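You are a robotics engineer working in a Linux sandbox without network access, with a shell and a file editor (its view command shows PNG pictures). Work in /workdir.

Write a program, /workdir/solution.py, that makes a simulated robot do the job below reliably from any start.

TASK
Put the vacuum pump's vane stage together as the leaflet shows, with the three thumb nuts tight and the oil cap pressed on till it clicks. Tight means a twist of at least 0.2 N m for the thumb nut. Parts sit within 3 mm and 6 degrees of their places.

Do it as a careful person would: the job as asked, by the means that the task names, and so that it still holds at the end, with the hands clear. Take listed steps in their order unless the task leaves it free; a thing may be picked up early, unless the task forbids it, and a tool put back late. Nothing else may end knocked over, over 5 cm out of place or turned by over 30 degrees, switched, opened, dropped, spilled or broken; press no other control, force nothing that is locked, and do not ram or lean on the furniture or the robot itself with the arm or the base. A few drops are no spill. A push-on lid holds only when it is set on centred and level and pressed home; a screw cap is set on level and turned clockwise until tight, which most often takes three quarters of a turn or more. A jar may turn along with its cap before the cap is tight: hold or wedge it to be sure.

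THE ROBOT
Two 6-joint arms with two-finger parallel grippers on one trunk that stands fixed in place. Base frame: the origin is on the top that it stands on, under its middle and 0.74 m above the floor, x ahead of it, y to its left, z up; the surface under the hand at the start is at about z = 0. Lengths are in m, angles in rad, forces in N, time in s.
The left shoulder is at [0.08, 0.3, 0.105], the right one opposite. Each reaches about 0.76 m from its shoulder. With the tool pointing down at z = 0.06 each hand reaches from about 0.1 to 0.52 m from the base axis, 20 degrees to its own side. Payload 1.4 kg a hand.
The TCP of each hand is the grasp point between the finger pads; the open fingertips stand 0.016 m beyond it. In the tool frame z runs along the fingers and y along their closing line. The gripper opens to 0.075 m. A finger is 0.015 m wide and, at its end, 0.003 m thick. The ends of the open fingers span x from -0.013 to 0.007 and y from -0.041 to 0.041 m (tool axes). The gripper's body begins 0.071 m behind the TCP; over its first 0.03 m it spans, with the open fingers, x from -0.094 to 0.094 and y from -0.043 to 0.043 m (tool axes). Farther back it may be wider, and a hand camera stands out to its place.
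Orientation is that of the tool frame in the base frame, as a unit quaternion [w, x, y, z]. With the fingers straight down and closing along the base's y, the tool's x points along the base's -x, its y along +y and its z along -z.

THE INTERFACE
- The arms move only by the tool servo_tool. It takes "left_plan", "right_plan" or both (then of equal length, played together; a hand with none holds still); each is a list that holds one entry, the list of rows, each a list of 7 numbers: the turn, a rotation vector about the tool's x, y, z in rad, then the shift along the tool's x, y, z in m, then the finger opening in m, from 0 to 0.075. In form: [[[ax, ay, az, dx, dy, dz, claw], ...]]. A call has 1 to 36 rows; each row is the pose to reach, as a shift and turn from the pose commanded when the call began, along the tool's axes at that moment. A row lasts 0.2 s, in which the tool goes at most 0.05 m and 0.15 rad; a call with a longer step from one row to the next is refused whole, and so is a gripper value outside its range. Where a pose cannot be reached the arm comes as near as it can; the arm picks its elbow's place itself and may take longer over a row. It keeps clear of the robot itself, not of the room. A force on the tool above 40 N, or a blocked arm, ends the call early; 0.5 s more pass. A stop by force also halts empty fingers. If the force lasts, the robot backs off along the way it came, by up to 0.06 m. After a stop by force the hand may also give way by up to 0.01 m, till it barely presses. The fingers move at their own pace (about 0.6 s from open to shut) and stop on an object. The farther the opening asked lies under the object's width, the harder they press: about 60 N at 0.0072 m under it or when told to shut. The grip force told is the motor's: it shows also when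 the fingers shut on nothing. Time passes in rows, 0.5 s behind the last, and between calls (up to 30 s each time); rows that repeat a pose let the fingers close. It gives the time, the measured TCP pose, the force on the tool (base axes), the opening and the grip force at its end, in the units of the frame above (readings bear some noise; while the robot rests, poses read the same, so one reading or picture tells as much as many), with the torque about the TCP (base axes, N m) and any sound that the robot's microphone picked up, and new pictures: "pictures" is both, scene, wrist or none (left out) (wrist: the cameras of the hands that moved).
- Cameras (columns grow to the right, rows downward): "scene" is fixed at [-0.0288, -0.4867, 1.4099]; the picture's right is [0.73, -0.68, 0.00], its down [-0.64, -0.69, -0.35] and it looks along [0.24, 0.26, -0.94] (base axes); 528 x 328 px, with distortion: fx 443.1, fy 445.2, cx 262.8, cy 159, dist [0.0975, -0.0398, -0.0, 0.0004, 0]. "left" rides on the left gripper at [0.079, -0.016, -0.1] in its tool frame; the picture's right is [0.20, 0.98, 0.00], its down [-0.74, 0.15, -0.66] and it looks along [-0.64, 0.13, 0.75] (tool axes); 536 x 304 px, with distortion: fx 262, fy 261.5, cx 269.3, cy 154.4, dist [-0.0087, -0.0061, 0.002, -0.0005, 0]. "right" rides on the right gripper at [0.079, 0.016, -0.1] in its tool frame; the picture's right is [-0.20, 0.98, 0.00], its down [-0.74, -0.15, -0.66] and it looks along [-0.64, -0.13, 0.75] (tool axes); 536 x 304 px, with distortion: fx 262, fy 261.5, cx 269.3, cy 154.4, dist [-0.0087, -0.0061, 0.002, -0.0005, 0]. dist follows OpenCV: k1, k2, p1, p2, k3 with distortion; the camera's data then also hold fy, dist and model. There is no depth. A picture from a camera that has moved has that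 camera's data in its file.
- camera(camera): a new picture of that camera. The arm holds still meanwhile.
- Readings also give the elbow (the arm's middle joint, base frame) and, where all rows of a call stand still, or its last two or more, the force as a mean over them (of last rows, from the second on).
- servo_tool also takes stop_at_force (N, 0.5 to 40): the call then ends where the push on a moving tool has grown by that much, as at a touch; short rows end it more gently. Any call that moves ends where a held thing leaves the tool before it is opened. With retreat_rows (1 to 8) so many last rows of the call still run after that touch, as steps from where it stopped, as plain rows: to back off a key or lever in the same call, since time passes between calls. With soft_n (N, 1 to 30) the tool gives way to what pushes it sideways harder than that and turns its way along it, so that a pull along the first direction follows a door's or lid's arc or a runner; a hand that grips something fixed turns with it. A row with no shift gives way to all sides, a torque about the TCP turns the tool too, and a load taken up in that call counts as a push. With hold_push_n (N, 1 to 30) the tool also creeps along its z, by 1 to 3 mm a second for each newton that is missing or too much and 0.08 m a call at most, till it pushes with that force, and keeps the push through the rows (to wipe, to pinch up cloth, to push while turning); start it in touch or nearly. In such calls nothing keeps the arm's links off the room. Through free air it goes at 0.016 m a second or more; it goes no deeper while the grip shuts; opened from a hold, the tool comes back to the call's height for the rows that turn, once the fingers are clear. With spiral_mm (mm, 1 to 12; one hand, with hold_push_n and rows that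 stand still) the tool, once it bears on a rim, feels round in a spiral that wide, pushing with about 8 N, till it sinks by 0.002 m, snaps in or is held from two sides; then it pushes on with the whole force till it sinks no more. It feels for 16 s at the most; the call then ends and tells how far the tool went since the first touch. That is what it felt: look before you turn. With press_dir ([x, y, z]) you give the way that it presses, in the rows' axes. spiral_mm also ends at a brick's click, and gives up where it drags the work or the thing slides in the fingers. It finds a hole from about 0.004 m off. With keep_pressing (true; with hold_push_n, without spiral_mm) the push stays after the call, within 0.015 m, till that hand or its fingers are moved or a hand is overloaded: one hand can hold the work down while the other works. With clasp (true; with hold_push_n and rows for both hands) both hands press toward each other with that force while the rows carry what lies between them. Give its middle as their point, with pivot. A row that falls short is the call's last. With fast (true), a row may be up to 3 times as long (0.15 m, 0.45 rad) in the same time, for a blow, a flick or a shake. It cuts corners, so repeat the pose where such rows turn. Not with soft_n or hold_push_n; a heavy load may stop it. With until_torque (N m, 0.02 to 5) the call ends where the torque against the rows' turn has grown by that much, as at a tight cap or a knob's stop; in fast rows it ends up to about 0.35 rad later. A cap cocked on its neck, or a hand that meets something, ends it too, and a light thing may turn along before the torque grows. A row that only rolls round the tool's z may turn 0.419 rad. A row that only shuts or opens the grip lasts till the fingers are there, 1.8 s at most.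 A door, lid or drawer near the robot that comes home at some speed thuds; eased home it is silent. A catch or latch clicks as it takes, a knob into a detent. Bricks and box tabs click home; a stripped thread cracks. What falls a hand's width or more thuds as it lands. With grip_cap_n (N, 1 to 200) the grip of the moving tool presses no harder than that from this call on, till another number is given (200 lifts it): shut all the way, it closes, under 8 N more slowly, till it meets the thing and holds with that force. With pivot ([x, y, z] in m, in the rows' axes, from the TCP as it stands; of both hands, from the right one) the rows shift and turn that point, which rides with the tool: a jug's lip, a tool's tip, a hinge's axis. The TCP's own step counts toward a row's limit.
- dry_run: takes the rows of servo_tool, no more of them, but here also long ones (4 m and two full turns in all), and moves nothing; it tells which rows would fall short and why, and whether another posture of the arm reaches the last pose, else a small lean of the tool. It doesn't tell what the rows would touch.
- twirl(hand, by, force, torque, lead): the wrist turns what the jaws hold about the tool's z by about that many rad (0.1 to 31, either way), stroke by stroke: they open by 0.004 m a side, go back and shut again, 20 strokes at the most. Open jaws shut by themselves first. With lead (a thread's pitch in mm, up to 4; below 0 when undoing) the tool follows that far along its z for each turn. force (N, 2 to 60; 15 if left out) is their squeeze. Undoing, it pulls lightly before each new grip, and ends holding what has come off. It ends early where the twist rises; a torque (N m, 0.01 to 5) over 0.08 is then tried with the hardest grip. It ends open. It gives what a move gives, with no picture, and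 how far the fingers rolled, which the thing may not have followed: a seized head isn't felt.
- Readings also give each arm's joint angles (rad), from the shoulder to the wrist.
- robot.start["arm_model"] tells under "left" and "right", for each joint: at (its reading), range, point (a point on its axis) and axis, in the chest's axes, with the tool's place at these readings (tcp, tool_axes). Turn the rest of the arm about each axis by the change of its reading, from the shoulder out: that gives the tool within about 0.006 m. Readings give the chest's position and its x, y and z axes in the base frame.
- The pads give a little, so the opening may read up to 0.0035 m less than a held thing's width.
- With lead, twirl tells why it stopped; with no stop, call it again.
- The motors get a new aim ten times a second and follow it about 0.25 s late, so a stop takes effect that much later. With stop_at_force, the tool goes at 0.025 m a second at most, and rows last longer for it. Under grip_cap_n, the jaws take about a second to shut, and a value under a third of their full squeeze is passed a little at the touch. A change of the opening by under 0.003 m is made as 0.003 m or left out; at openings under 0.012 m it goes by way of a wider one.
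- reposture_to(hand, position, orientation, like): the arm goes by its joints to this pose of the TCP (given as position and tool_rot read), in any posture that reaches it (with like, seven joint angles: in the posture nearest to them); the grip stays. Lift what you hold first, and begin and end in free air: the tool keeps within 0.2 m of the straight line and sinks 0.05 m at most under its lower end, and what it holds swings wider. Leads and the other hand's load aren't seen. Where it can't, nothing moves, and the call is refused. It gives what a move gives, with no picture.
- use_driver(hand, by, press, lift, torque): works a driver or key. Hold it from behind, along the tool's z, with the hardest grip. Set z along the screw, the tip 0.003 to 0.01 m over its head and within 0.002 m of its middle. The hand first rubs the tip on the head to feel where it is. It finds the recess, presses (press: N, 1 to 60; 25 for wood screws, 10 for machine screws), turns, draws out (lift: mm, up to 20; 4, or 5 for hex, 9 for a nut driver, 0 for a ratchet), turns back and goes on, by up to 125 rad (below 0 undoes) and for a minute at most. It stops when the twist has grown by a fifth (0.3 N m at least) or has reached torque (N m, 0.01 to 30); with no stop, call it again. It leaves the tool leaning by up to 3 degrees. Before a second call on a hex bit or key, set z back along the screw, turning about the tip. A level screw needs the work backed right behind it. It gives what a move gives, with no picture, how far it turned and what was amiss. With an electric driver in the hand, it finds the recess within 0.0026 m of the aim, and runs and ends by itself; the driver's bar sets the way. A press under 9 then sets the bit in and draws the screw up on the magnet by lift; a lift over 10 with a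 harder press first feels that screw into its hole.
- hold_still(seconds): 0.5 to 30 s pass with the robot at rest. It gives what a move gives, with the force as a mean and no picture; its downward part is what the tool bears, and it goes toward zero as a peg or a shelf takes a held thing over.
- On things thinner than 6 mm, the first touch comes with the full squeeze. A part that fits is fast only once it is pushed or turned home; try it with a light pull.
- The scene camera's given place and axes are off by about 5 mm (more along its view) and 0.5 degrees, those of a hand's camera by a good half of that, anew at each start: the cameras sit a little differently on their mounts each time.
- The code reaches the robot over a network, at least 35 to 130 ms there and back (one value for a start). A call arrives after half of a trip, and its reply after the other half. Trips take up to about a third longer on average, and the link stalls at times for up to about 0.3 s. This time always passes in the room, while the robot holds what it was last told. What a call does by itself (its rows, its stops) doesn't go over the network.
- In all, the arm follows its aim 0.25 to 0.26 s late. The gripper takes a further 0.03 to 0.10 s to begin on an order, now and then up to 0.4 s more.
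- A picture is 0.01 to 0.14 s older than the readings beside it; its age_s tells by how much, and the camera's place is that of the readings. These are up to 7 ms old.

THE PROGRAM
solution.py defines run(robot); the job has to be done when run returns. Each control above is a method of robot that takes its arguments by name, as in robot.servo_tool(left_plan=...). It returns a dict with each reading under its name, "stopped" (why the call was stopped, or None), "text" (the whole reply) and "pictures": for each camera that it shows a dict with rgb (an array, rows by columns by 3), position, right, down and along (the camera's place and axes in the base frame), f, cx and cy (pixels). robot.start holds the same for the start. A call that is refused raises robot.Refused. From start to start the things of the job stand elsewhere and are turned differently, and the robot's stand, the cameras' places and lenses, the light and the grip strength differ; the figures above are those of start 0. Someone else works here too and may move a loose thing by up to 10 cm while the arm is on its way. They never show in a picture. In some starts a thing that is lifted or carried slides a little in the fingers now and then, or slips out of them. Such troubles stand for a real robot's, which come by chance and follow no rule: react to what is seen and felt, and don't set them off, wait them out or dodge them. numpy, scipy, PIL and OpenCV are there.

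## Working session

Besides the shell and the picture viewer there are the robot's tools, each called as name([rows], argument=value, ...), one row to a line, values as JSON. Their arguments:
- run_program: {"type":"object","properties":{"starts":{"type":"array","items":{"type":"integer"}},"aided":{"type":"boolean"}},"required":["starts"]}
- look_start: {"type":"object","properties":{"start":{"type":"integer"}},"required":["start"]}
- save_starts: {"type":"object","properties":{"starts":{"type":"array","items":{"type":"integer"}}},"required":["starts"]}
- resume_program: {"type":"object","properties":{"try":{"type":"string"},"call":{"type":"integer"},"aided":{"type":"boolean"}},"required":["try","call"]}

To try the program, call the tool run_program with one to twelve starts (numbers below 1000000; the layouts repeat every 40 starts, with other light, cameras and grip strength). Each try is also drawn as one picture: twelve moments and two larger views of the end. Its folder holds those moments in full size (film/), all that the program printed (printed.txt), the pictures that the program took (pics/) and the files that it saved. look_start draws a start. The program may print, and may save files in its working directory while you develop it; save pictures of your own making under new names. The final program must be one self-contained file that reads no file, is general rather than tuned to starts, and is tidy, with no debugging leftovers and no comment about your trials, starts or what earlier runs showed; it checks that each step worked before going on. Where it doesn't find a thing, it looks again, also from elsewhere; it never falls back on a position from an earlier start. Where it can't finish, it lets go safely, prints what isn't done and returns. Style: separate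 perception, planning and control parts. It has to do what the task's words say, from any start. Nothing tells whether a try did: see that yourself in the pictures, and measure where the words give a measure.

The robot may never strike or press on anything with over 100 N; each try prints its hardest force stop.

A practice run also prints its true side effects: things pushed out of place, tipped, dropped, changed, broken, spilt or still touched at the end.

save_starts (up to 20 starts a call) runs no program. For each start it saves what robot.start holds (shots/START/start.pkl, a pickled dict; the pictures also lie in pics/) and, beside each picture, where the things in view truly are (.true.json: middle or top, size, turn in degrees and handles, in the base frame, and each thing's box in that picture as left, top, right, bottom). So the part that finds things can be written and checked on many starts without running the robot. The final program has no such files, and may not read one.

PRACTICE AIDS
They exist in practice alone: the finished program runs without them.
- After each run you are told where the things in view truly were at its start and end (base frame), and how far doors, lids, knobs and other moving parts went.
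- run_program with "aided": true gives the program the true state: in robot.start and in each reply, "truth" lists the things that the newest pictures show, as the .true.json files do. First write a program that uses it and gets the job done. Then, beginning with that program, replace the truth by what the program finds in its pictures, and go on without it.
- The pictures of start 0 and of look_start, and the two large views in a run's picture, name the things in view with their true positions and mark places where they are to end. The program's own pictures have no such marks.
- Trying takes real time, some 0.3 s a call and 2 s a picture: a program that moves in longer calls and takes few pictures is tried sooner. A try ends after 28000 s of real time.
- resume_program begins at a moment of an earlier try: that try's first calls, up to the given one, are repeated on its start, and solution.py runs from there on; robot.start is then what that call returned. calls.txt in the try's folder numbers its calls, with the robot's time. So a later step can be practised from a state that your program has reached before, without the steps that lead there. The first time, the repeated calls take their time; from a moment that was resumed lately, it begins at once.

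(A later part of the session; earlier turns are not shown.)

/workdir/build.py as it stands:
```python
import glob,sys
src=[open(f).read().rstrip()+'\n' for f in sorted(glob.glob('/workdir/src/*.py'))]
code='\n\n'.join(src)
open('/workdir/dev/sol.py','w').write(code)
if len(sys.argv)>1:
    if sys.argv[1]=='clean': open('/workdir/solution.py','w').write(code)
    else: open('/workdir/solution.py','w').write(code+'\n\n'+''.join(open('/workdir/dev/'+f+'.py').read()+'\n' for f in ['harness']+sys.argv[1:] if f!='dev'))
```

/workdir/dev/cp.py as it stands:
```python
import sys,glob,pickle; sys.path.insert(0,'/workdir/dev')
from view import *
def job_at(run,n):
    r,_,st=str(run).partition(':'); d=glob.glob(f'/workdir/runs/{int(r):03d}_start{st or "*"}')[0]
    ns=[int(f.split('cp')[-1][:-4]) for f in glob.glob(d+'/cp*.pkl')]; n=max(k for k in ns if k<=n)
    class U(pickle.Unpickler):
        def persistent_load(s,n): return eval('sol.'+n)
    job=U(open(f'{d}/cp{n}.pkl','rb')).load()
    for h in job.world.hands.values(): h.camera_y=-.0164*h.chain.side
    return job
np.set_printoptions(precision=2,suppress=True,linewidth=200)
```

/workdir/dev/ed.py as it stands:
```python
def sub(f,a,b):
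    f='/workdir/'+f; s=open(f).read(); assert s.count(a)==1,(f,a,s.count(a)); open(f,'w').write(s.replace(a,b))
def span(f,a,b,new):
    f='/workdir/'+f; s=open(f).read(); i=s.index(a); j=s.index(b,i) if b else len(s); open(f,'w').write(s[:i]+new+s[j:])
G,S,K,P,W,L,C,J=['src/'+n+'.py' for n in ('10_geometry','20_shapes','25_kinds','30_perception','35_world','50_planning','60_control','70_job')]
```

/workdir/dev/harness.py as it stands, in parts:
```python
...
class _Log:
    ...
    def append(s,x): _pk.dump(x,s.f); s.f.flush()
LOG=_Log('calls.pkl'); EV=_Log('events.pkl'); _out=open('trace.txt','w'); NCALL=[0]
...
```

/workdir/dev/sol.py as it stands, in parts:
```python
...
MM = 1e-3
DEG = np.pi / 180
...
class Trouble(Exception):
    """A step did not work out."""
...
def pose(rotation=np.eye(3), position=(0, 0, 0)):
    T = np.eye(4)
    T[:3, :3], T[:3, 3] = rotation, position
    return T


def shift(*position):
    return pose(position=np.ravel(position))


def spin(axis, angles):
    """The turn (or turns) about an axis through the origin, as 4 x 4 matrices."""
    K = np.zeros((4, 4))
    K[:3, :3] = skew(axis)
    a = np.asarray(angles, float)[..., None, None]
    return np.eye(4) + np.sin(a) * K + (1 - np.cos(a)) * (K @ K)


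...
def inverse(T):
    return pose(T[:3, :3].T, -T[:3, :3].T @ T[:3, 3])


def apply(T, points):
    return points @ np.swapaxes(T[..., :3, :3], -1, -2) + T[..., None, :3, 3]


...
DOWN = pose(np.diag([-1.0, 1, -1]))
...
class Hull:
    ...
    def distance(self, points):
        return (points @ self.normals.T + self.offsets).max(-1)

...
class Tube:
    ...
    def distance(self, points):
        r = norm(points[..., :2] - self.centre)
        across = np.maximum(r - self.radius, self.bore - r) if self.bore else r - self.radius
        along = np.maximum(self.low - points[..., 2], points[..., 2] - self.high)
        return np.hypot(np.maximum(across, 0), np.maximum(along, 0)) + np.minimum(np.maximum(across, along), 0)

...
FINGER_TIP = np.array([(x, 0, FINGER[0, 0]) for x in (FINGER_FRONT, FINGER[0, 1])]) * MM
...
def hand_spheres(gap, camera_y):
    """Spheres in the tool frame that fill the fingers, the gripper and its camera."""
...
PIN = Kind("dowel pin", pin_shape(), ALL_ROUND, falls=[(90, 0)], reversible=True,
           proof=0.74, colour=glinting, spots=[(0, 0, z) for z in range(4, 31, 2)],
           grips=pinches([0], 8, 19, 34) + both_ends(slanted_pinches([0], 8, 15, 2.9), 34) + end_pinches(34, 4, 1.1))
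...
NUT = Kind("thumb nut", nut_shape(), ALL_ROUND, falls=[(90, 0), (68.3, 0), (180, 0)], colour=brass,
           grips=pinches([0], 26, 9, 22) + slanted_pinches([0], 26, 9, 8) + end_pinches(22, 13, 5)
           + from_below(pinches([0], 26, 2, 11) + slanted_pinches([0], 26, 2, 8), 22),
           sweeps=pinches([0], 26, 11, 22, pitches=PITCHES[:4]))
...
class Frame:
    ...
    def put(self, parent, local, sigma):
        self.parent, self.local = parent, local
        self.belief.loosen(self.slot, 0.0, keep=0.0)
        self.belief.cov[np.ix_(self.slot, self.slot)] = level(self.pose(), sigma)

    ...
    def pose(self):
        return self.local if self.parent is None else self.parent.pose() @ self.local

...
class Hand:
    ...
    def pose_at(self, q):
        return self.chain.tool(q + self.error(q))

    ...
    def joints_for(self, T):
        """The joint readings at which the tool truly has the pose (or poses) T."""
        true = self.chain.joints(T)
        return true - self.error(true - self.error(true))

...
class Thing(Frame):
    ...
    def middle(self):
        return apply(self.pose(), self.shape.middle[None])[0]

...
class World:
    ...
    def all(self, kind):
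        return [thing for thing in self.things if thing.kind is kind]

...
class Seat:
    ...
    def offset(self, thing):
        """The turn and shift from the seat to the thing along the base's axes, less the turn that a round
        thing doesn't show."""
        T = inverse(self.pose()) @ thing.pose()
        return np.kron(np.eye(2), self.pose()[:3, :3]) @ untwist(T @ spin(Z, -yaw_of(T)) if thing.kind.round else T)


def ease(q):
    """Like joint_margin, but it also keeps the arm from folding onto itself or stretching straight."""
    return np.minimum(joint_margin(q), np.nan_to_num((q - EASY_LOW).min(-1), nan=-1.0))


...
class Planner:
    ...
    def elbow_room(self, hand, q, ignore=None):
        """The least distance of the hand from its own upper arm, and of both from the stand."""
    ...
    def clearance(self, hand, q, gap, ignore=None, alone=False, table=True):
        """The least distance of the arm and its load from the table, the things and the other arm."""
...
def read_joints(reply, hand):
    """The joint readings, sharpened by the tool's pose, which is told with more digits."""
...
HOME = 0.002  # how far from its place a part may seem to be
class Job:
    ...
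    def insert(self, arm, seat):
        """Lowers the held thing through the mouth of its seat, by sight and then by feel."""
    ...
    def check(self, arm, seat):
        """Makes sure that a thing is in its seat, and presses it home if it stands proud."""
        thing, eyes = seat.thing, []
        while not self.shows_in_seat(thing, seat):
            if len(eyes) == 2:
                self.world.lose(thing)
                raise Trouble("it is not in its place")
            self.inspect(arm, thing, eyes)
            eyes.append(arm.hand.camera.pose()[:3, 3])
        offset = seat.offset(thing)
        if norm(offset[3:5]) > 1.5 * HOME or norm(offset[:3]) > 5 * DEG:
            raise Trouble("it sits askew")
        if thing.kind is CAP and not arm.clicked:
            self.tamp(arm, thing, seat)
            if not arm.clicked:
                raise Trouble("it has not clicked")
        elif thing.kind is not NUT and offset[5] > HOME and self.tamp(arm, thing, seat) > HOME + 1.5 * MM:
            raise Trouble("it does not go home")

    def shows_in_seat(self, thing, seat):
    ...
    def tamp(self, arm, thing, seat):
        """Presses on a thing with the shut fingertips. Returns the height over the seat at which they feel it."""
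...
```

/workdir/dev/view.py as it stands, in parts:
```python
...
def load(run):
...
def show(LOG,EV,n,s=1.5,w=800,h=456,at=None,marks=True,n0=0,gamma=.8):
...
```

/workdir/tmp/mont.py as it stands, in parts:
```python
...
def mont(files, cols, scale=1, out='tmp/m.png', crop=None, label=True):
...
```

```bash
cd /workdir; cat > tmp/e.py <<'E'
import sys; sys.path.insert(0,'/workdir/dev')
from ed import *
sub(J,"""        elif thing.kind is not NUT and offset[5] > HOME and self.tamp(arm, thing, seat) > HOME + 1.5 * MM:
            raise Trouble("it does not go home")
""","""        elif thing.kind is not NUT and offset[5] > (HOME / 2 if thing.kind is PIN else HOME):
            if self.tamp(arm, thing, seat) > HOME + 1.5 * MM:
                raise Trouble("it does not go home")
""")
E
python tmp/e.py; python build.py full
```

```text
(no output)
```

run_program(starts=[63,74,47,41,65,54,72,45,58,67], aided=true)

```text
start 63: the program ran to its end; ended at 1438 s after 733 calls; force stops 0; side effects: none; picture: runs/036_start63/film.png
truly, at the start (base frame, m): dowel pin middle [0.38, 0.182, 0.021], turned -90.0 degrees; dowel pin middle [0.38, 0.138, 0.021], turned -90.0 degrees; slotted rotor middle [0.224, 0.177, 0.014], turned -79.0 degrees; stator ring middle [0.403, 0.024, 0.014], turned -9.0 degrees; vane middle [0.23, -0.333, 0.018], turned 0.0 degrees; vane middle [0.23, -0.371, 0.018], turned 0.0 degrees; vane middle [0.23, -0.409, 0.018], turned 0.0 degrees; vane middle [0.23, -0.447, 0.018], turned 0.0 degrees; end cover middle [0.406, -0.317, 0.016], turned -75.0 degrees; thumb nut middle [0.14, -0.149, 0.011], turned 159.0 degrees; thumb nut middle [0.131, -0.331, 0.011], turned 91.0 degrees; thumb nut middle [0.378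, -0.146, 0.011], turned 47.0 degrees; oil cap middle [0.186, -0.01, 0.008], turned -86.0 degrees; oil can middle [0.66, 0.35, 0.093], turned -75.0 degrees; leaflet middle [0.605, -0.326, 0.133], turned -95.0 degrees
truly, at the end (base frame, m): dowel pin middle [0.323, -0.109, 0.057], turned -2.0 degrees; stator ring middle [0.309, -0.15, 0.066], turned -90.0 degrees; end cover middle [0.296, -0.141, 0.096], turned 30.0 degrees; thumb nut middle [0.347, -0.15, 0.099], turned -97.0 degrees; thumb nut middle [0.131, -0.331, 0.011], turned 91.0 degrees; thumb nut middle [0.277, -0.109, 0.099], turned 1.0 degrees; oil cap middle [0.186, -0.01, 0.008], turned -86.0 degrees; leaflet middle [0.605, -0.326, 0.133], turned -95.0 degrees
thumb nut: the fingers do not get to it
thumb nut: the fingers do not get to it
thumb nut: the fingers do not get to it
thumb nut: the fingers do not get to it
thumb nut: the fingers do not get to it
thumb nut: the fingers do not get to it
thumb nut: no grip on it is left to try
thumb nut: there is no way to grip it
thumb nut: no grip on it is left to try
thumb nut: there is no way to grip it
thumb nut: no grip on it is left to try
thumb nut: there is no way to grip it
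thumb nut: no grip on it is left to try
thumb nut: there is no way to grip it
thumb nut: no grip on it is left to try
thumb nut: there is no way to grip it
thumb nut: no grip on it is left to try
^^^^^^^^^^^^^^^^^^^^^^^^
  File "solution.py", line 1843, in persist
    raise Impasse(f"{name}: giving up")
<run_path>.Impasse: thumb nut: giving up

Not done: 1 x thumb nut, 1 x oil cap.

start 74: the program ran to its end; ended at 1472 s after 569 calls; force stops 0; side effects: none; picture: runs/036_start74/film.png
truly, at the start (base frame, m): slotted rotor middle [0.103, -0.163, 0.014], turned -80.0 degrees; stator ring middle [0.341, -0.096, 0.014], turned 63.0 degrees; vane middle [0.23, -0.483, 0.018], turned 0.0 degrees; vane middle [0.23, -0.521, 0.018], turned 0.0 degrees; vane middle [0.23, -0.559, 0.018], turned 0.0 degrees; vane middle [0.23, -0.597, 0.018], turned 0.0 degrees; end cover middle [0.343, -0.498, 0.016], turned 132.0 degrees; thumb nut middle [0.064, -0.478, 0.011], turned -69.0 degrees; thumb nut middle [0.147, -0.28, 0.011], turned 28.0 degrees; oil cap middle [0.433, -0.252, 0.008], turned 34.0 degrees; leaflet middle [0.583, -0.426, 0.133], turned -84.0 degrees; oil can middle [0.66, 0.2, 0.093], turned -75.0 degrees
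truly, at the end (base frame, m): stator ring middle [0.309, -0.3, 0.066], turned -90.0 degrees; end cover middle [0.295, -0.291, 0.095], turned 30.0 degrees; thumb nut middle [0.277, -0.341, 0.099], turned -132.0 degrees; thumb nut middle [0.347, -0.3, 0.099], turned -120.0 degrees; thumb nut middle [0.277, -0.259, 0.099], turned 110.0 degrees; oil cap middle [0.3, -0.299, 0.11], turned 66.0 degrees; leaflet middle [0.587, -0.427, 0.133], turned -85.0 degrees
end cover: it slipped out of the fingers
thumb nut: it slipped out of the fingers
thumb nut: it slipped out of the fingers
The vane stage is together, the nuts are tight and the cap is on.

start 47: the program ran to its end; ended at 1402 s after 547 calls; force stops 0; side effects: none; picture: runs/036_start47/film.png
truly, at the start (base frame, m): dowel pin middle [0.38, 0.182, 0.021], turned -90.0 degrees; dowel pin middle [0.38, 0.138, 0.021], turned -90.0 degrees; slotted rotor middle [0.189, 0.078, 0.014], turned -80.0 degrees; stator ring middle [0.598, -0.001, 0.014], turned 173.0 degrees; end cover middle [0.345, -0.562, 0.016], turned 143.0 degrees; thumb nut middle [0.179, -0.254, 0.011], turned -148.0 degrees; thumb nut middle [0.407, 0.001, 0.011], turned -141.0 degrees; oil cap middle [0.273, 0.016, 0.008], turned -86.0 degrees; leaflet middle [0.639, -0.397, 0.133], turned -96.0 degrees; oil can middle [0.66, 0.35, 0.093], turned -75.0 degrees
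truly, at the end (base frame, m): dowel pin middle [0.323, -0.109, 0.057], turned 122.0 degrees; slotted rotor middle [0.297, -0.15, 0.066], turned -90.0 degrees; stator ring middle [0.309, -0.15, 0.066], turned -90.0 degrees; vane middle [0.296, -0.168, 0.066], turned -90.0 degrees; vane middle [0.278, -0.15, 0.066], turned -2.0 degrees; vane middle [0.297, -0.131, 0.066], turned 88.0 degrees; vane middle [0.316, -0.15, 0.066], turned 0.0 degrees; end cover middle [0.31, -0.15, 0.095], turned -90.0 degrees; thumb nut middle [0.277, -0.109, 0.099], turned -176.0 degrees; thumb nut middle [0.277, -0.191, 0.099], turned 5.0 degrees; thumb nut middle [0.347, -0.15, 0.099], turned 133.0 degrees; oil cap middle [0.3, -0.15, 0.11], turned -57.0 degrees; leaflet middle [0.639, -0.397, 0.133], turned -96.0 degrees
stator ring: no grip on it is left to try
The vane stage is together, the nuts are tight and the cap is on.

start 41: the program ran to its end; ended at 1367 s after 523 calls; force stops 0; side effects: none; picture: runs/036_start41/film.png
truly, at the start (base frame, m): dowel pin middle [0.38, 0.132, 0.021], turned -90.0 degrees; slotted rotor middle [0.568, -0.001, 0.014], turned -143.0 degrees; stator ring middle [0.266, 0.148, 0.014], turned -156.0 degrees; vane middle [0.23, -0.383, 0.018], turned 0.0 degrees; vane middle [0.23, -0.421, 0.018], turned 0.0 degrees; vane middle [0.23, -0.459, 0.018], turned 0.0 degrees; vane middle [0.23, -0.497, 0.018], turned 0.0 degrees; end cover middle [0.342, -0.426, 0.016], turned 174.0 degrees; thumb nut middle [0.092, -0.459, 0.011], turned 121.0 degrees; thumb nut middle [0.192, -0.133, 0.011], turned -104.0 degrees; thumb nut middle [0.36, -0.008, 0.011], turned 19.0 degrees; oil cap middle [0.297, -0.055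, 0.008], turned 24.0 degrees; oil can middle [0.66, 0.3, 0.093], turned -75.0 degrees
truly, at the end (base frame, m): dowel pin middle [0.323, -0.241, 0.057], turned -107.0 degrees; dowel pin middle [0.323, -0.159, 0.057], turned 166.0 degrees; slotted rotor middle [0.297, -0.2, 0.066], turned -179.0 degrees; stator ring middle [0.309, -0.2, 0.066], turned -90.0 degrees; vane middle [0.297, -0.22, 0.066], turned -89.0 degrees; vane middle [0.279, -0.2, 0.066], turned 0.0 degrees; vane middle [0.321, -0.199, 0.066], turned 2.0 degrees; vane middle [0.297, -0.181, 0.066], turned 91.0 degrees; end cover middle [0.296, -0.208, 0.095], turned 150.0 degrees; thumb nut middle [0.277, -0.241, 0.099], turned 145.0 degrees; thumb nut middle [0.347, -0.2, 0.099], turned 37.0 degrees; thumb nut middle [0.277, -0.159, 0.099], turned 25.0 degrees; oil cap middle [0.3, -0.199, 0.11], turned -66.0 degrees; leaflet middle [0.58, -0.357, 0.133], turned -101.0 degrees
The vane stage is together, the nuts are tight and the cap is on.

start 65: the program ran to its end; ended at 1391 s after 547 calls; force stops 0; side effects: none; picture: runs/036_start65/film.png
truly, at the start (base frame, m): dowel pin middle [0.38, 0.332, 0.021], turned -90.0 degrees; dowel pin middle [0.38, 0.288, 0.021], turned -90.0 degrees; slotted rotor middle [0.143, 0.173, 0.014], turned 34.0 degrees; stator ring middle [0.558, 0.154, 0.014], turned -6.0 degrees; end cover middle [0.179, -0.424, 0.016], turned 135.0 degrees; thumb nut middle [0.298, -0.162, 0.011], turned 45.0 degrees; thumb nut middle [0.419, -0.03, 0.011], turned -144.0 degrees; thumb nut middle [0.407, -0.207, 0.011], turned 100.0 degrees; oil cap middle [0.309, 0.145, 0.008], turned -30.0 degrees; leaflet middle [0.623, -0.184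, 0.133], turned -83.0 degrees; oil can middle [0.66, 0.5, 0.093], turned -75.0 degrees; parts bin middle [0.62, -0.58, 0.063], turned -92.0 degrees
truly, at the end (base frame, m): stator ring middle [0.309, 0.0, 0.066], turned -90.0 degrees; end cover middle [0.31, 0.001, 0.095], turned -90.0 degrees; thumb nut middle [0.347, 0.0, 0.099], turned -141.0 degrees; thumb nut middle [0.277, -0.041, 0.099], turned -141.0 degrees; thumb nut middle [0.277, 0.041, 0.099], turned -177.0 degrees; oil cap middle [0.3, 0.001, 0.11], turned -119.0 degrees
The vane stage is together, the nuts are tight and the cap is on.

start 54: the program ran to its end; ended at 1537 s after 674 calls; force stops 0; side effects: none; picture: runs/036_start54/film.png
truly, at the start (base frame, m): dowel pin middle [0.38, 0.232, 0.021], turned -90.0 degrees; dowel pin middle [0.38, 0.188, 0.021], turned -90.0 degrees; slotted rotor middle [0.147, 0.158, 0.014], turned -163.0 degrees; stator ring middle [0.529, 0.067, 0.014], turned 117.0 degrees; vane middle [0.23, -0.283, 0.018], turned 0.0 degrees; vane middle [0.23, -0.321, 0.018], turned 0.0 degrees; end cover middle [0.415, -0.513, 0.016], turned -80.0 degrees; thumb nut middle [0.388, 0.044, 0.011], turned 45.0 degrees; thumb nut middle [0.408, -0.107, 0.011], turned 59.0 degrees; thumb nut middle [0.429, -0.18, 0.011], turned 179.0 degrees; oil cap middle [0.284, 0.021, 0.008], turned 123.0 degrees; leaflet middle [0.611, -0.371, 0.133], turned -90.0 degrees; oil can middle [0.66, 0.4, 0.093], turned -75.0 degrees
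truly, at the end (base frame, m): dowel pin middle [0.324, -0.059, 0.057], turned -46.0 degrees; slotted rotor middle [0.297, -0.1, 0.066], turned -180.0 degrees; stator ring middle [0.309, -0.1, 0.066], turned -90.0 degrees; end cover middle [0.31, -0.099, 0.095], turned -90.0 degrees; thumb nut middle [0.277, -0.059, 0.099], turned 49.0 degrees; thumb nut middle [0.277, -0.141, 0.099], turned -93.0 degrees; thumb nut middle [0.347, -0.1, 0.099], turned 126.0 degrees; oil cap middle [0.3, -0.099, 0.11], turned -9.0 degrees; leaflet middle [0.611, -0.371, 0.133], turned -90.0 degrees
stator ring: the fingers do not get to it
The vane stage is together, the nuts are tight and the cap is on.

start 72: the program ran to its end; ended at 1473 s after 587 calls; force stops 0; side effects: none; picture: runs/036_start72/film.png
truly, at the start (base frame, m): dowel pin middle [0.38, 0.232, 0.021], turned -90.0 degrees; dowel pin middle [0.38, 0.188, 0.021], turned -90.0 degrees; slotted rotor middle [0.3, 0.203, 0.014], turned 166.0 degrees; stator ring middle [0.495, 0.107, 0.014], turned -59.0 degrees; end cover middle [0.226, -0.529, 0.016], turned -106.0 degrees; thumb nut middle [0.209, 0.066, 0.011], turned -38.0 degrees; thumb nut middle [0.469, -0.076, 0.011], turned -147.0 degrees; thumb nut middle [0.308, -0.412, 0.011], turned 45.0 degrees; oil cap middle [0.064, 0.093, 0.008], turned 178.0 degrees; leaflet middle [0.537, -0.348, 0.133], turned -99.0 degrees; oil can middle [0.66, 0.4, 0.093], turned -75.0 degrees
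truly, at the end (base frame, m): stator ring middle [0.309, -0.1, 0.066], turned -90.0 degrees; end cover middle [0.295, -0.091, 0.096], turned 30.0 degrees; thumb nut middle [0.347, -0.1, 0.099], turned 113.0 degrees; thumb nut middle [0.277, -0.141, 0.099], turned -105.0 degrees; thumb nut middle [0.277, -0.059, 0.099], turned 151.0 degrees; oil cap middle [0.3, -0.099, 0.11], turned 100.0 degrees; leaflet middle [0.537, -0.348, 0.133], turned -99.0 degrees
thumb nut: it is not where it seemed to be
The vane stage is together, the nuts are tight and the cap is on.

start 45: the program ran to its end; ended at 1535 s after 624 calls; force stops 0; side effects: none; picture: runs/036_start45/film.png
truly, at the start (base frame, m): dowel pin middle [0.38, 0.332, 0.021], turned -90.0 degrees; dowel pin middle [0.38, 0.288, 0.021], turned -90.0 degrees; slotted rotor middle [0.212, 0.296, 0.014], turned 171.0 degrees; stator ring middle [0.155, 0.139, 0.014], turned 162.0 degrees; end cover middle [0.341, -0.316, 0.016], turned -120.0 degrees; thumb nut middle [0.133, -0.01, 0.011], turned -99.0 degrees; thumb nut middle [0.041, -0.169, 0.011], turned 110.0 degrees; thumb nut middle [0.42, -0.059, 0.011], turned 78.0 degrees; oil cap middle [0.169, -0.131, 0.008], turned 30.0 degrees; leaflet middle [0.636, -0.101, 0.133], turned -88.0 degrees; oil can middle [0.66, 0.5, 0.093], turned -75.0 degrees; parts bin middle [0.62, -0.58, 0.063], turned -92.0 degrees
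truly, at the end (base frame, m): dowel pin middle [0.323, 0.041, 0.057], turned -92.0 degrees; stator ring middle [0.309, 0.0, 0.066], turned -90.0 degrees; end cover middle [0.296, -0.008, 0.095], turned 150.0 degrees; thumb nut middle [0.347, 0.0, 0.099], turned -94.0 degrees; thumb nut middle [0.277, -0.041, 0.099], turned 173.0 degrees; thumb nut middle [0.277, 0.041, 0.099], turned 66.0 degrees; oil cap middle [0.3, 0.001, 0.11], turned 87.0 degrees
rotor: it slipped out of the fingers
The vane stage is together, the nuts are tight and the cap is on.

start 58: the program ran to its end; ended at 1272 s after 508 calls; force stops 0; side effects: none; picture: runs/036_start58/film.png
truly, at the start (base frame, m): dowel pin middle [0.38, 0.632, 0.021], turned -90.0 degrees; dowel pin middle [0.38, 0.588, 0.021], turned -90.0 degrees; slotted rotor middle [0.181, 0.615, 0.014], turned 12.0 degrees; stator ring middle [0.346, 0.479, 0.014], turned 1.0 degrees; end cover middle [0.329, -0.069, 0.016], turned -74.0 degrees; thumb nut middle [0.073, 0.155, 0.011], turned -8.0 degrees; thumb nut middle [0.06, 0.072, 0.011], turned -27.0 degrees; oil cap middle [0.466, 0.517, 0.008], turned -159.0 degrees; parts bin middle [0.62, -0.28, 0.063], turned -92.0 degrees; leaflet middle [0.602, 0.061, 0.133], turned -86.0 degrees
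truly, at the end (base frame, m): stator ring middle [0.309, 0.3, 0.066], turned -90.0 degrees; end cover middle [0.296, 0.309, 0.096], turned 30.0 degrees; thumb nut middle [0.277, 0.341, 0.099], turned 138.0 degrees; thumb nut middle [0.347, 0.3, 0.099], turned 101.0 degrees; thumb nut middle [0.061, 0.017, 0.013], turned 159.0 degrees; oil cap middle [0.466, 0.517, 0.008], turned -159.0 degrees
vane: it slipped out of the fingers
thumb nut: it slipped out of the fingers
thumb nut: it slipped out of the fingers
thumb nut: no grip on it is left to try
thumb nut: there is no way to grip it
thumb nut: no grip on it is left to try
thumb nut: there is no way to grip it
thumb nut: there is no way to grip it
thumb nut: no grip on it is left to try
thumb nut: there is no way to grip it
thumb nut: there is no way to grip it
thumb nut: no grip on it is left to try
thumb nut: there is no way to grip it
^^^^^^^^^^^^^^^^^^^^^^^^
  File "solution.py", line 1843, in persist
    raise Impasse(f"{name}: giving up")
<run_path>.Impasse: thumb nut: giving up

Not done: 1 x thumb nut, 1 x oil cap.

start 67: the program ran to its end; ended at 1396 s after 569 calls; force stops 0; side effects: none; picture: runs/036_start67/film.png
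truly, at the start (base frame, m): dowel pin middle [0.38, 0.282, 0.021], turned -90.0 degrees; dowel pin middle [0.38, 0.238, 0.021], turned -90.0 degrees; slotted rotor middle [0.225, 0.122, 0.014], turned 2.0 degrees; stator ring middle [0.256, 0.365, 0.014], turned -132.0 degrees; vane middle [0.23, -0.233, 0.018], turned 0.0 degrees; vane middle [0.23, -0.271, 0.018], turned 0.0 degrees; vane middle [0.23, -0.309, 0.018], turned 0.0 degrees; vane middle [0.23, -0.347, 0.018], turned 0.0 degrees; end cover middle [0.353, -0.426, 0.016], turned -129.0 degrees; thumb nut middle [0.133, 0.025, 0.011], turned -90.0 degrees; thumb nut middle [0.353, -0.187, 0.011], turned -138.0 degrees; thumb nut middle [0.547, -0.01, 0.011], turned -34.0 degrees; oil cap middle [0.152, 0.238, 0.008], turned -85.0 degrees; leaflet middle [0.593, -0.31, 0.133], turned -77.0 degrees; oil can middle [0.66, 0.45, 0.093], turned -75.0 degrees; parts bin middle [0.62, -0.63, 0.063], turned -92.0 degrees
truly, at the end (base frame, m): dowel pin middle [0.324, -0.009, 0.057], turned -16.0 degrees; dowel pin middle [0.324, -0.091, 0.057], turned -58.0 degrees; stator ring middle [0.309, -0.05, 0.066], turned -90.0 degrees; end cover middle [0.295, -0.041, 0.095], turned 30.0 degrees; thumb nut middle [0.347, -0.05, 0.099], turned -138.0 degrees; thumb nut middle [0.277, -0.009, 0.099], turned 148.0 degrees; thumb nut middle [0.277, -0.091, 0.099], turned -79.0 degrees; oil cap middle [0.3, -0.049, 0.11], turned -23.0 degrees; leaflet middle [0.593, -0.31, 0.133], turned -77.0 degrees
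The vane stage is together, the nuts are tight and the cap is on.
```

```bash
cd /workdir; ls runs/036_start63/cp* | xargs -n1 basename | tr '\n' ' '; echo; COLS=250 dev/tr 36:63 480 640 | grep -E "grip thumb|TROUBLE|at grip|stopped|out of reach|dry|DONE" | cut -c1-235 | head -60
```

```text
cp122.pkl cp139.pkl cp154.pkl cp167.pkl cp181.pkl cp195.pkl cp208.pkl cp222.pkl cp410.pkl cp672.pkl cp71.pkl cp97.pkl 
[487] at grip [ 0.67 -0.14 -0.47  6.94 -3.21 28.61]
[489] at grip [-0.34  0.07  0.25 -0.49 -0.25  1.51]
[494] at grip [ 0.29  0.24 -0.5   0.74 -2.12 -0.49]
[500] at grip [ 0.29  0.21 -0.49  0.19 -1.31 -0.39]
[506] at grip [ 0.08 -0.01 -0.5   0.24 -1.58  0.75]
[509]   servo_tool right rows 29 t 1087.0 gap 0.0248 F [0.8, 0.7, -0.3] M [-0.21, 0.47, -0.05] stopped in row 6 (right hand): the torque grew by the amount asked; the commanded pose is now the measured one {'stopped in row 6 (right han
[525] at grip [ 0.45  0.22 -0.49  0.11 -1.81 -0.36]
[528]   servo_tool right rows 29 t 1116.7 gap 0.0248 F [0.6, 1.3, -0.4] M [-0.32, 0.42, -0.08] stopped in row 5 (right hand): the torque grew by the amount asked; the commanded pose is now the measured one {'stopped in row 5 (right han
[544] at grip [ 0.19  0.19 -0.39  0.47 -1.48  0.07]
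[547]   servo_tool right rows 29 t 1146.5 gap 0.0248 F [-0.1, 1.4, 1.0] M [-0.37, 0.44, -0.07] stopped in row 5 (right hand): the torque grew by the amount asked; the commanded pose is now the measured one {'stopped in row 5 (right han
[563] at grip [ 0.24  0.26 -0.24  0.45 -1.66  0.61]
[566]   servo_tool right rows 29 t 1176.8 gap 0.0245 F [0.4, 0.0, 1.4] M [-0.27, 0.39, -0.05] stopped in row 5 (right hand): the torque grew by the amount asked; the commanded pose is now the measured one {'stopped in row 5 (right hand
[582] at grip [ 0.3   0.04 -0.34  0.72 -0.39 -0.18]
[588] at grip [ 0.02 -0.03 -0.35  0.23 -1.59  0.29]
[594] at grip [ 0.41 -0.01 -0.15  0.31 -0.8   0.03]
[597]   servo_tool right rows 29 t 1242.7 gap 0.0248 F [0.7, 0.3, 0.4] M [-0.23, 0.46, -0.07] stopped in row 5 (right hand): the torque grew by the amount asked; the commanded pose is now the measured one {'stopped in row 5 (right hand
[613] at grip [ 0.37  0.23 -0.19  0.45 -0.53 -0.39]
[616]   servo_tool right rows 29 t 1272.6 gap 0.0248 F [0.3, 1.8, -0.4] M [-0.35, 0.39, -0.1] stopped in row 5 (right hand): the torque grew by the amount asked; the commanded pose is now the measured one {'stopped in row 5 (right hand
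[633] at grip [ 0.16  0.32 -0.38  1.02 -1.49 -0.54]
[636]   servo_tool right rows 29 t 1305.0 gap 0.0245 F [0.4, 0.9, 3.3] M [-0.24, 0.47, -0.09] stopped in row 8 (right hand): the torque grew by the amount asked; the commanded pose is now the measured one {'stopped in row 8 (right hand
```

```bash
cd /workdir; COLS=330 dev/tr 36:63 672 740 | grep -E "grip thumb|TROUBLE|at grip|stopped|out of reach|dry|DONE" | cut -c1-300 | head -36; dev/tr 36:63 222 680 | grep -E "grip thumb|TROUBLE|DONE" | cut -c1-130
```

```text
[672] DONE thumb nut
[673]   dry every row is in reach
[673] grip thumb nut right yaw -60 pitch -30 -30 26 aside 0.019 open 75 room 9 0.03
[674]   servo_tool right rows 31 t 1363.9 gap 0.075 F [-0.2, 0.2, -1.6] M [-0.01, 0.02, -0.03] stopped in row 29 (right hand): the arm was blocked (arm near the robot's body); the commanded pose is now the measured one {'stops so far': 1, 'stopped in row 29 (right hand)': "the arm was blocked (arm n
[674] at grip [ -1.57   1.73   8.61 -12.16  -2.28  29.31]
[676]   servo_tool right rows 7 t 1366.4 gap 0.075 F [0.2, -0.6, 0.2] M [-0.02, 0.06, 0.04]  {'right hand out of reach, approached as far as the arm can': "row 5 (row 5: the arm would meet the robot's body; short by 0.006 m and 0.017 rad)", 'stops so far': 1}
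[676] at grip [ 0.19  0.42  1.18 -1.93 -1.39  4.33]
[678] at grip [-0.18 -0.39 -0.43  5.06 -3.76 -2.76]
[680]   servo_tool right rows 5 t 1370.0 gap 0.075 F [1.6, 0.1, 0.3] M [0.0, -0.02, 0.01]  {'right hand out of reach, approached as far as the arm can': "row 1 (row 1: the arm would meet the robot's body; short by 0.011 m and 0.035 rad)", 'stops so far': 1}
[680] at grip [-0.28 -0.33 -0.31  4.97 -3.79 -2.71]
[682]   servo_tool right rows 5 t 1371.7 gap 0.075 F [0.6, -0.8, -0.5] M [-0.01, -0.01, 0.0]  {'right hand out of reach, approached as far as the arm can': "row 1 (row 1: the arm would meet the robot's body; short by 0.011 m and 0.035 rad)", 'stops so far': 1}
[682] at grip [-0.28 -0.33 -0.26  4.93 -3.84 -2.75]
[682] TROUBLE the fingers do not get to it
[686]   dry right hand would fall short: row 6, 7, 8, 9, 10, 11 (row 6: the arm would meet the robot's body; short by 0.007 m and 0.052 rad; n
[687]   dry right hand would fall short: row 33, 34, 35, 36 (row 33: the arm would meet the robot's body; short by 0.004 m and 0.052 rad; no c
[688]   dry right hand would fall short: row 10, 11 (row 10: the arm would meet the robot's body; short by 0.018 m and 0.0 rad; no clear postu
[689]   dry right hand would fall short: row 33, 34, 35, 36 (row 33: the arm would meet the robot's body; short by 0.005 m and 0.07 rad; no cl
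[690]   dry right hand would fall short: row 36 (row 36: the arm would meet the robot's body; short by 0.026 m and 0.0 rad; no clear posture r
[690] TROUBLE no grip on it is left to try
[691]   servo_tool right rows 7 t 1379.7 gap 0.075 F [0.5, 0.3, -1.8] M [-0.03, -0.06, -0.01]  {'right hand out of reach, approached as far as the arm can': "row 4 (row 4: the arm would meet the robot's body; short by 0.012 m and 0.0 rad)", 'stops so far': 1}
[693] TROUBLE there is no way to grip it
[695]   dry right hand would fall short: row 8, 9, 10, 11, 12, 13, 14, 15 (row 8: the arm would meet the robot's body; short by 0.004 m and 0.
[696]   dry right hand would fall short: row 10, 11, 12, 13, 14, 15, 16, 17 (row 10: the arm would meet the robot's body; short by 0.006 m and
[697]   dry right hand would fall short: row 15, 16 (row 15: the arm would meet the robot's body; short by 0.018 m and 0.0 rad; no clear postu
[698]   dry right hand would fall short: row 33, 34, 35, 36 (row 33: the arm would meet the robot's body; short by 0.004 m and 0.052 rad; no c
[699]   dry right hand would fall short: row 33, 34, 35, 36 (row 33: the arm would meet the robot's body; short by 0.009 m and 0.122 rad; no c
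[699] TROUBLE no grip on it is left to try
[700] TROUBLE there is no way to grip it
[702]   dry right hand would fall short: row 10, 11, 12, 13, 14, 15, 16 (row 10: the arm would meet the robot's body; short by 0.01 m and 0.0 
[703]   dry right hand would fall short: row 11, 12, 13, 14, 15, 16, 17 (row 11: the arm would meet the robot's body; short by 0.007 m and 0.0
[704]   dry right hand would fall short: row 15, 16 (row 15: the arm would meet the robot's body; short by 0.018 m and 0.0 rad; no clear postu
[705]   dry right hand would fall short: row 33, 34, 35, 36 (row 33: the arm would meet the robot's body; short by 0.005 m and 0.052 rad; no c
[706]   dry right hand would fall short: row 33, 34, 35, 36 (row 33: the arm would meet the robot's body; short by 0.009 m and 0.122 rad; no c
[707]   dry right hand would fall short: row 35, 36 (row 35: the arm would meet the robot's body; short by 0.01 m and 0.0 rad; no clear postur
[707] TROUBLE no grip on it is left to try
[708] TROUBLE there is no way to grip it
[222] DONE end cover
[223] grip thumb nut right yaw 105 pitch 0 0 26 aside 0.0 open 42 room 40 0.03
[410] DONE thumb nut
[411] grip thumb nut right yaw -30 pitch -20 -20 26 aside 0.0 open 33 room 2 0.06
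[420] TROUBLE the fingers do not get to it
[424] grip thumb nut right yaw -15 pitch -20 -20 26 aside 0.0 open 36 room 4 0.06
[431] TROUBLE the fingers do not get to it
[433] grip thumb nut right yaw -45 pitch -20 -20 26 aside 0.0 open 30 room 0 0.06
[442] TROUBLE the fingers do not get to it
[446] grip thumb nut right yaw -45 pitch -30 -30 26 aside 0.0 open 30 room 0 0.075
[461] TROUBLE the fingers do not get to it
[465] grip thumb nut right yaw -45 pitch -38 -38 26 aside 0.0 open 30 room 0 0.06
[472] TROUBLE the fingers do not get to it
[474] grip thumb nut right yaw -15 pitch -10 -10 26 aside 0.019 open 74 room 5 0.06
[672] DONE thumb nut
[673] grip thumb nut right yaw -60 pitch -30 -30 26 aside 0.019 open 75 room 9 0.03
```

```bash
cd /workdir; cat > tmp/d4.py <<'E'
import sys; sys.path.insert(0,'/workdir/dev')
from cp import *
run=sys.argv[1]; name=sys.argv[2]; ns=list(map(int,sys.argv[3:]))
job=job_at(run,ns[0]); h=job.world.hands[name]; LOG,EV=load(run); ims=[]
for n in ns:
    r=LOG[n][2]; q=read_joints(r,h); T=h.pose_at(q); g=r[name+'_finger_gap']
    sp=hand_spheres(g,h.camera_y); c=apply(T,sp[:,:3]); D=[]
    for t in job.world.things:
        d=t.shape.distance(apply(inverse(t.pose()),c))-sp[:,3]; D.append((round(d.min()*1e3,1),t.name[:9],(sp[d.argmin(),:3]*1e3).round().tolist()))
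    F,M=np.array(r[name+'_ft_force']),np.array(r[name+'_ft_torque']); cc=np.cross(F,M)/(F@F+1e-9)
    print(n,'tcp',(T[:3,3]*1e3).round(),'F',F,'at',(T[:3,:3].T@cc*1e3).round(),sorted(D)[:2])
    if r.get('pictures'): ims.append(show(LOG,EV,n,1.1,590,334))
mont(ims[:6],3,1,'/workdir/tmp/a.png')
E
COLS=150 dev/tr 36:63 411 472 | grep -E "grip thumb|at grip" | head -24; python tmp/d4.py 36:63 right 415 420 431 442 461 472 2>&1 | cut -c1-220
```

```text
[411] grip thumb nut right yaw -30 pitch -20 -20 26 aside 0.0 open 33 room 2 0.06
[412] at grip [ 0.31  0.37  0.84 -1.04  0.07  1.31]
[412] at grip [  0.31   0.37   0.84 -21.26  -0.61  57.8 ]
[414] at grip [  2.7   -1.55  -2.11 -15.23   1.    36.69]
[416] at grip [  2.77  -1.51  -1.8  -15.4    0.78  36.69]
[418] at grip [  2.82  -1.44  -1.59 -15.54   0.63  36.87]
[420] at grip [  2.93  -1.35  -1.1  -15.77   0.31  37.07]
[424] grip thumb nut right yaw -15 pitch -20 -20 26 aside 0.0 open 36 room 4 0.06
[425] at grip [ 2.12  3.89  1.06 14.69 -8.29 -4.22]
[427] at grip [ 2.47  4.25  1.03 19.01 -9.81 -3.58]
[429] at grip [ 2.26  3.65  0.91 16.65 -8.15 -4.78]
[431] at grip [ 2.59  4.32  0.87 17.99 -9.47 -1.9 ]
[433] grip thumb nut right yaw -45 pitch -20 -20 26 aside 0.0 open 30 room 0 0.06
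[434] at grip [ 0.01 -0.29  0.23  1.19 -0.78  0.81]
[434] at grip [  0.01  -0.29   0.23 -19.69  -0.91  57.06]
[436] at grip [  2.41  -1.9   -1.05 -13.85   0.23  38.35]
[438] at grip [  2.48  -1.83  -1.07 -13.76   0.23  38.28]
[440] at grip [  2.53  -1.87  -1.15 -13.71   0.22  38.24]
[442] at grip [  2.57  -1.81  -1.16 -13.64   0.23  38.26]
[446] grip thumb nut right yaw -45 pitch -30 -30 26 aside 0.0 open 30 room 0 0.075
[447] at grip [ 0.22  0.48  0.75  3.46 -2.1  -2.9 ]
[448] at grip [ 0.51  0.78  0.73  2.2  -2.4  -0.66]
[449] at grip [ 0.51  0.78  0.73  2.25 -2.39 -0.61]
[451] at grip [ 0.52  0.81  0.32  2.15 -2.79 -0.52]
415 tcp [ 365. -157.   66.] F [ 2.5 -0.7  4.7] at [  0. -23.  -4.] [(np.float64(0.8), 'pump base', [4.0, -18.0, 14.0]), (np.float64(5.8), 'stator ri', [4.0, -18.0, 14.0])]
420 tcp [ 366. -157.   63.] F [ 4.4 -3.7 17.9] at [  7. -22.   1.] [(np.float64(0.4), 'pump base', [4.0, -18.0, 14.0]), (np.float64(6.9), 'stator ri', [4.0, -18.0, 14.0])]
431 tcp [ 387. -152.   79.] F [ 1.3 -0.2  0. ] at [-19.   4.  69.] [(np.float64(25.2), 'pump base', [4.0, -20.0, 14.0]), (np.float64(30.4), 'stator ri', [4.0, -20.0, 14.0])]
442 tcp [ 367. -159.   62.] F [ 5.3 -5.  18.1] at [  6. -20.  -1.] [(np.float64(0.3), 'pump base', [4.0, -17.0, 14.0]), (np.float64(5.5), 'stator ri', [4.0, -17.0, 14.0])]
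461 tcp [ 368. -160.   61.] F [ 4.1 -5.7 15.9] at [  4. -17.   1.] [(np.float64(-0.4), 'pump base', [4.0, -17.0, 14.0]), (np.float64(4.5), 'stator ri', [4.0, -17.0, 14.0])]
472 tcp [ 381. -159.   77.] F [-0.1 -0.3 -1. ] at [ 51. -47.  27.] [(np.float64(14.2), 'pump base', [4.0, -17.0, 14.0]), (np.float64(16.9), 'stator ri', [4.0, -17.0, 14.0])]
```

View /workdir/tmp/a.png

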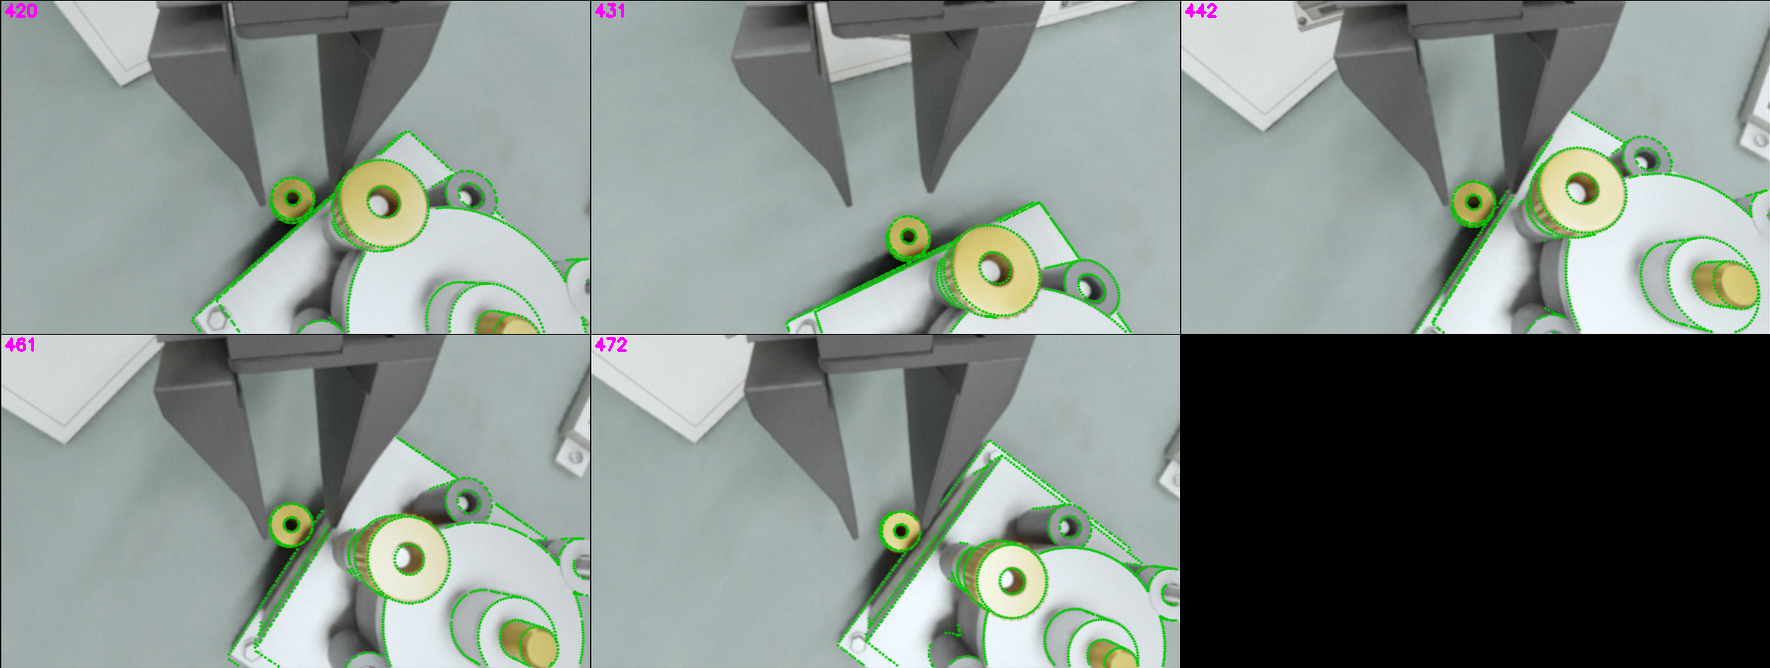

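```bash
cd /workdir; COLS=210 dev/tr 36:58 380 510 | grep -E "grip thumb|TROUBLE|found|dry|slip" | cut -c1-200 | head -24; ls runs/036_start58/cp* | xargs -n1 basename | tr '\n' ' '; cat > tmp/g1.py <<'E'
import sys; sys.path.insert(0,'/workdir/dev')
from cp import *
def study(run,n,put=None):
    job=job_at(run,n); w=job.world; p=job.planner
    t=[t for t in w.all(NUT) if not t.fitted][0]
    if put is not None: t.put(None,put,np.zeros(6))
    print(run,t.middle()*1e3); c=t.middle()
    Y_,P_,A_,X_,H_=np.array(list(itertools.product(range(0,360,5),range(-45,75,5),(0,-19,19,-22,22),(0,-5,5),(9,14)))).T.astype(float)
    R=spin(Z,Y_*DEG); tools=R@spin(Y,-P_*DEG)@DOWN
    tip=apply(tools,FINGER_TIP); low=tip[:,:,2].min(1); mid=tip.mean(1)
    tools[:,:3,3]=np.c_[c[0]-mid[:,0],c[1]-mid[:,1],H_*MM-low]+tools[:,:3,1]*A_[:,None]*MM+R[:,:3,0]*X_[:,None]*MM
    for h in w.hands.values():
        q=h.joints_for(tools); q2=h.joints_for(shift(0,0,.03)@tools); ok=(np.minimum(ease(q),ease(q2))>.04)
        e=np.full(len(q),-1.); r=e.copy()
        for ch in np.array_split(np.flatnonzero(ok),20):
            if len(ch): e[ch]=np.minimum(p.elbow_room(h,q[ch],t),p.elbow_room(h,q2[ch],t)); r[ch]=p.clearance(h,q[ch],.07,t,alone=True)
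        e[r<0]=-1
        for sel,nm in (((A_==0)&(X_==0)&(H_==9),'plain'),((abs(A_)<20)&(X_==0)&(H_==9),'sweep'),(A_<99,'all')):
            k=np.argmax(np.where(sel,e,-2)); print('  ',h.name,nm,'elbow',round(e[k]*1e3,1),'room',round(r[k]*1e3),'ease',ease(q[k]).round(2),'yaw,pitch,aside,x,h',Y_[k],P_[k],A_[k],X_[k],H_[k],'n>0',(e[sel]>0).sum())
study('36:63',672)
study('36:58',999,shift(.061,.017,0)@NUT.rests[1])
E
python tmp/g1.py
```

```text
[419]   dry every row is in reach
[419] grip thumb nut left yaw 30 pitch -30 -30 26 aside 0.0 open 42 room 30 0.03
[426] TROUBLE it slipped out of the fingers
[436] found thumb nut 0.78 212 [82.4 70.1 12. ] [-0.18 -0.91  0.37] -11
[443]   dry every row is in reach
[443] grip thumb nut right yaw 81 pitch 13 -55 26 aside 0.0 open 42 room 1000 0.03
[446]   dry every row is in reach
[446] grip thumb nut right yaw 80 pitch 23 -45 26 aside 0.0 open 42 room 1000 0.03
[453] TROUBLE it slipped out of the fingers
[459] found thumb nut 0.76 126 [58.7 15.4 13. ] [-0.33 -0.95  0.  ] -19
[467]   dry every row is in reach
[467] grip thumb nut right yaw -19 pitch -5 0 22 aside 0.0 open 38 room 48 0.03
[470]   dry right hand would fall short: row 7, 8, 9, 10, 11 (row 7: the arm would meet the robot's body; short by 0.005 m and 0.035 rad; anot
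[471]   dry right hand would fall short: row 8, 9, 10, 11, 12 (row 8: the arm would meet the robot's body; short by 0.006 m and 0.052 rad; ano
[472]   dry right hand would fall short: row 11, 12, 13, 14, 15 (row 11: the arm would meet the robot's body; short by 0.004 m and 0.07 rad; a
[473]   dry right hand would fall short: row 11, 12, 13, 14, 15, 16 (row 11: the arm would meet the robot's body; short by 0.005 m and 0.087 r
[474]   dry right hand would fall short: row 9, 10, 11, 12, 13, 14 (row 9: the arm would meet the robot's body; short by 0.004 m and 0.052 rad
[475]   dry right hand would fall short: row 11, 12, 13, 14, 15, 16 (row 11: the arm would meet the robot's body; short by 0.003 m and 0.07 ra
[475] TROUBLE no grip on it is left to try
[478] TROUBLE there is no way to grip it
[483]   dry right hand would fall short: row 8, 9, 10, 11, 12, 13 (row 8: the arm would meet the robot's body; short by 0.009 m and 0.017 rad;
[483] TROUBLE no grip on it is left to try
[486] TROUBLE there is no way to grip it
[489] TROUBLE there is no way to grip it
cp111.pkl cp143.pkl cp16.pkl cp172.pkl cp185.pkl cp299.pkl cp34.pkl cp418.pkl cp52.pkl cp67.pkl cp84.pkl cp98.pkl 36:63 [ 112.4  -332.38   11.04]
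   left plain elbow -28.1 room 8 ease 0.31 yaw,pitch,aside,x,h 240.0 50.0 0.0 0.0 9.0 n>0 0
   left sweep elbow -11.2 room 8 ease 0.27 yaw,pitch,aside,x,h 245.0 50.0 19.0 0.0 9.0 n>0 0
   left all elbow -7.5 room 8 ease 0.3 yaw,pitch,aside,x,h 245.0 50.0 22.0 -5.0 9.0 n>0 0
   right plain elbow -8.3 room 0 ease 0.39 yaw,pitch,aside,x,h 310.0 -35.0 0.0 0.0 9.0 n>0 0
   right sweep elbow 4.5 room 0 ease 0.4 yaw,pitch,aside,x,h 305.0 -35.0 19.0 0.0 9.0 n>0 8
   right all elbow 11.5 room 0 ease 0.31 yaw,pitch,aside,x,h 310.0 -45.0 22.0 5.0 14.0 n>0 188
36:58 [61. 17. 13.]
   left plain elbow 9.9 room 5 ease 0.39 yaw,pitch,aside,x,h 15.0 -40.0 0.0 0.0 9.0 n>0 24
   left sweep elbow 9.9 room 5 ease 0.39 yaw,pitch,aside,x,h 15.0 -40.0 0.0 0.0 9.0 n>0 72
   left all elbow 15.3 room 0 ease 0.32 yaw,pitch,aside,x,h 15.0 -45.0 0.0 5.0 14.0 n>0 942
   right plain elbow 20.1 room 5 ease 0.21 yaw,pitch,aside,x,h 15.0 -40.0 0.0 0.0 9.0 n>0 43
   right sweep elbow 20.1 room 5 ease 0.21 yaw,pitch,aside,x,h 15.0 -40.0 0.0 0.0 9.0 n>0 151
   right all elbow 24.6 room 5 ease 0.19 yaw,pitch,aside,x,h 15.0 -40.0 0.0 5.0 9.0 n>0 1775
```

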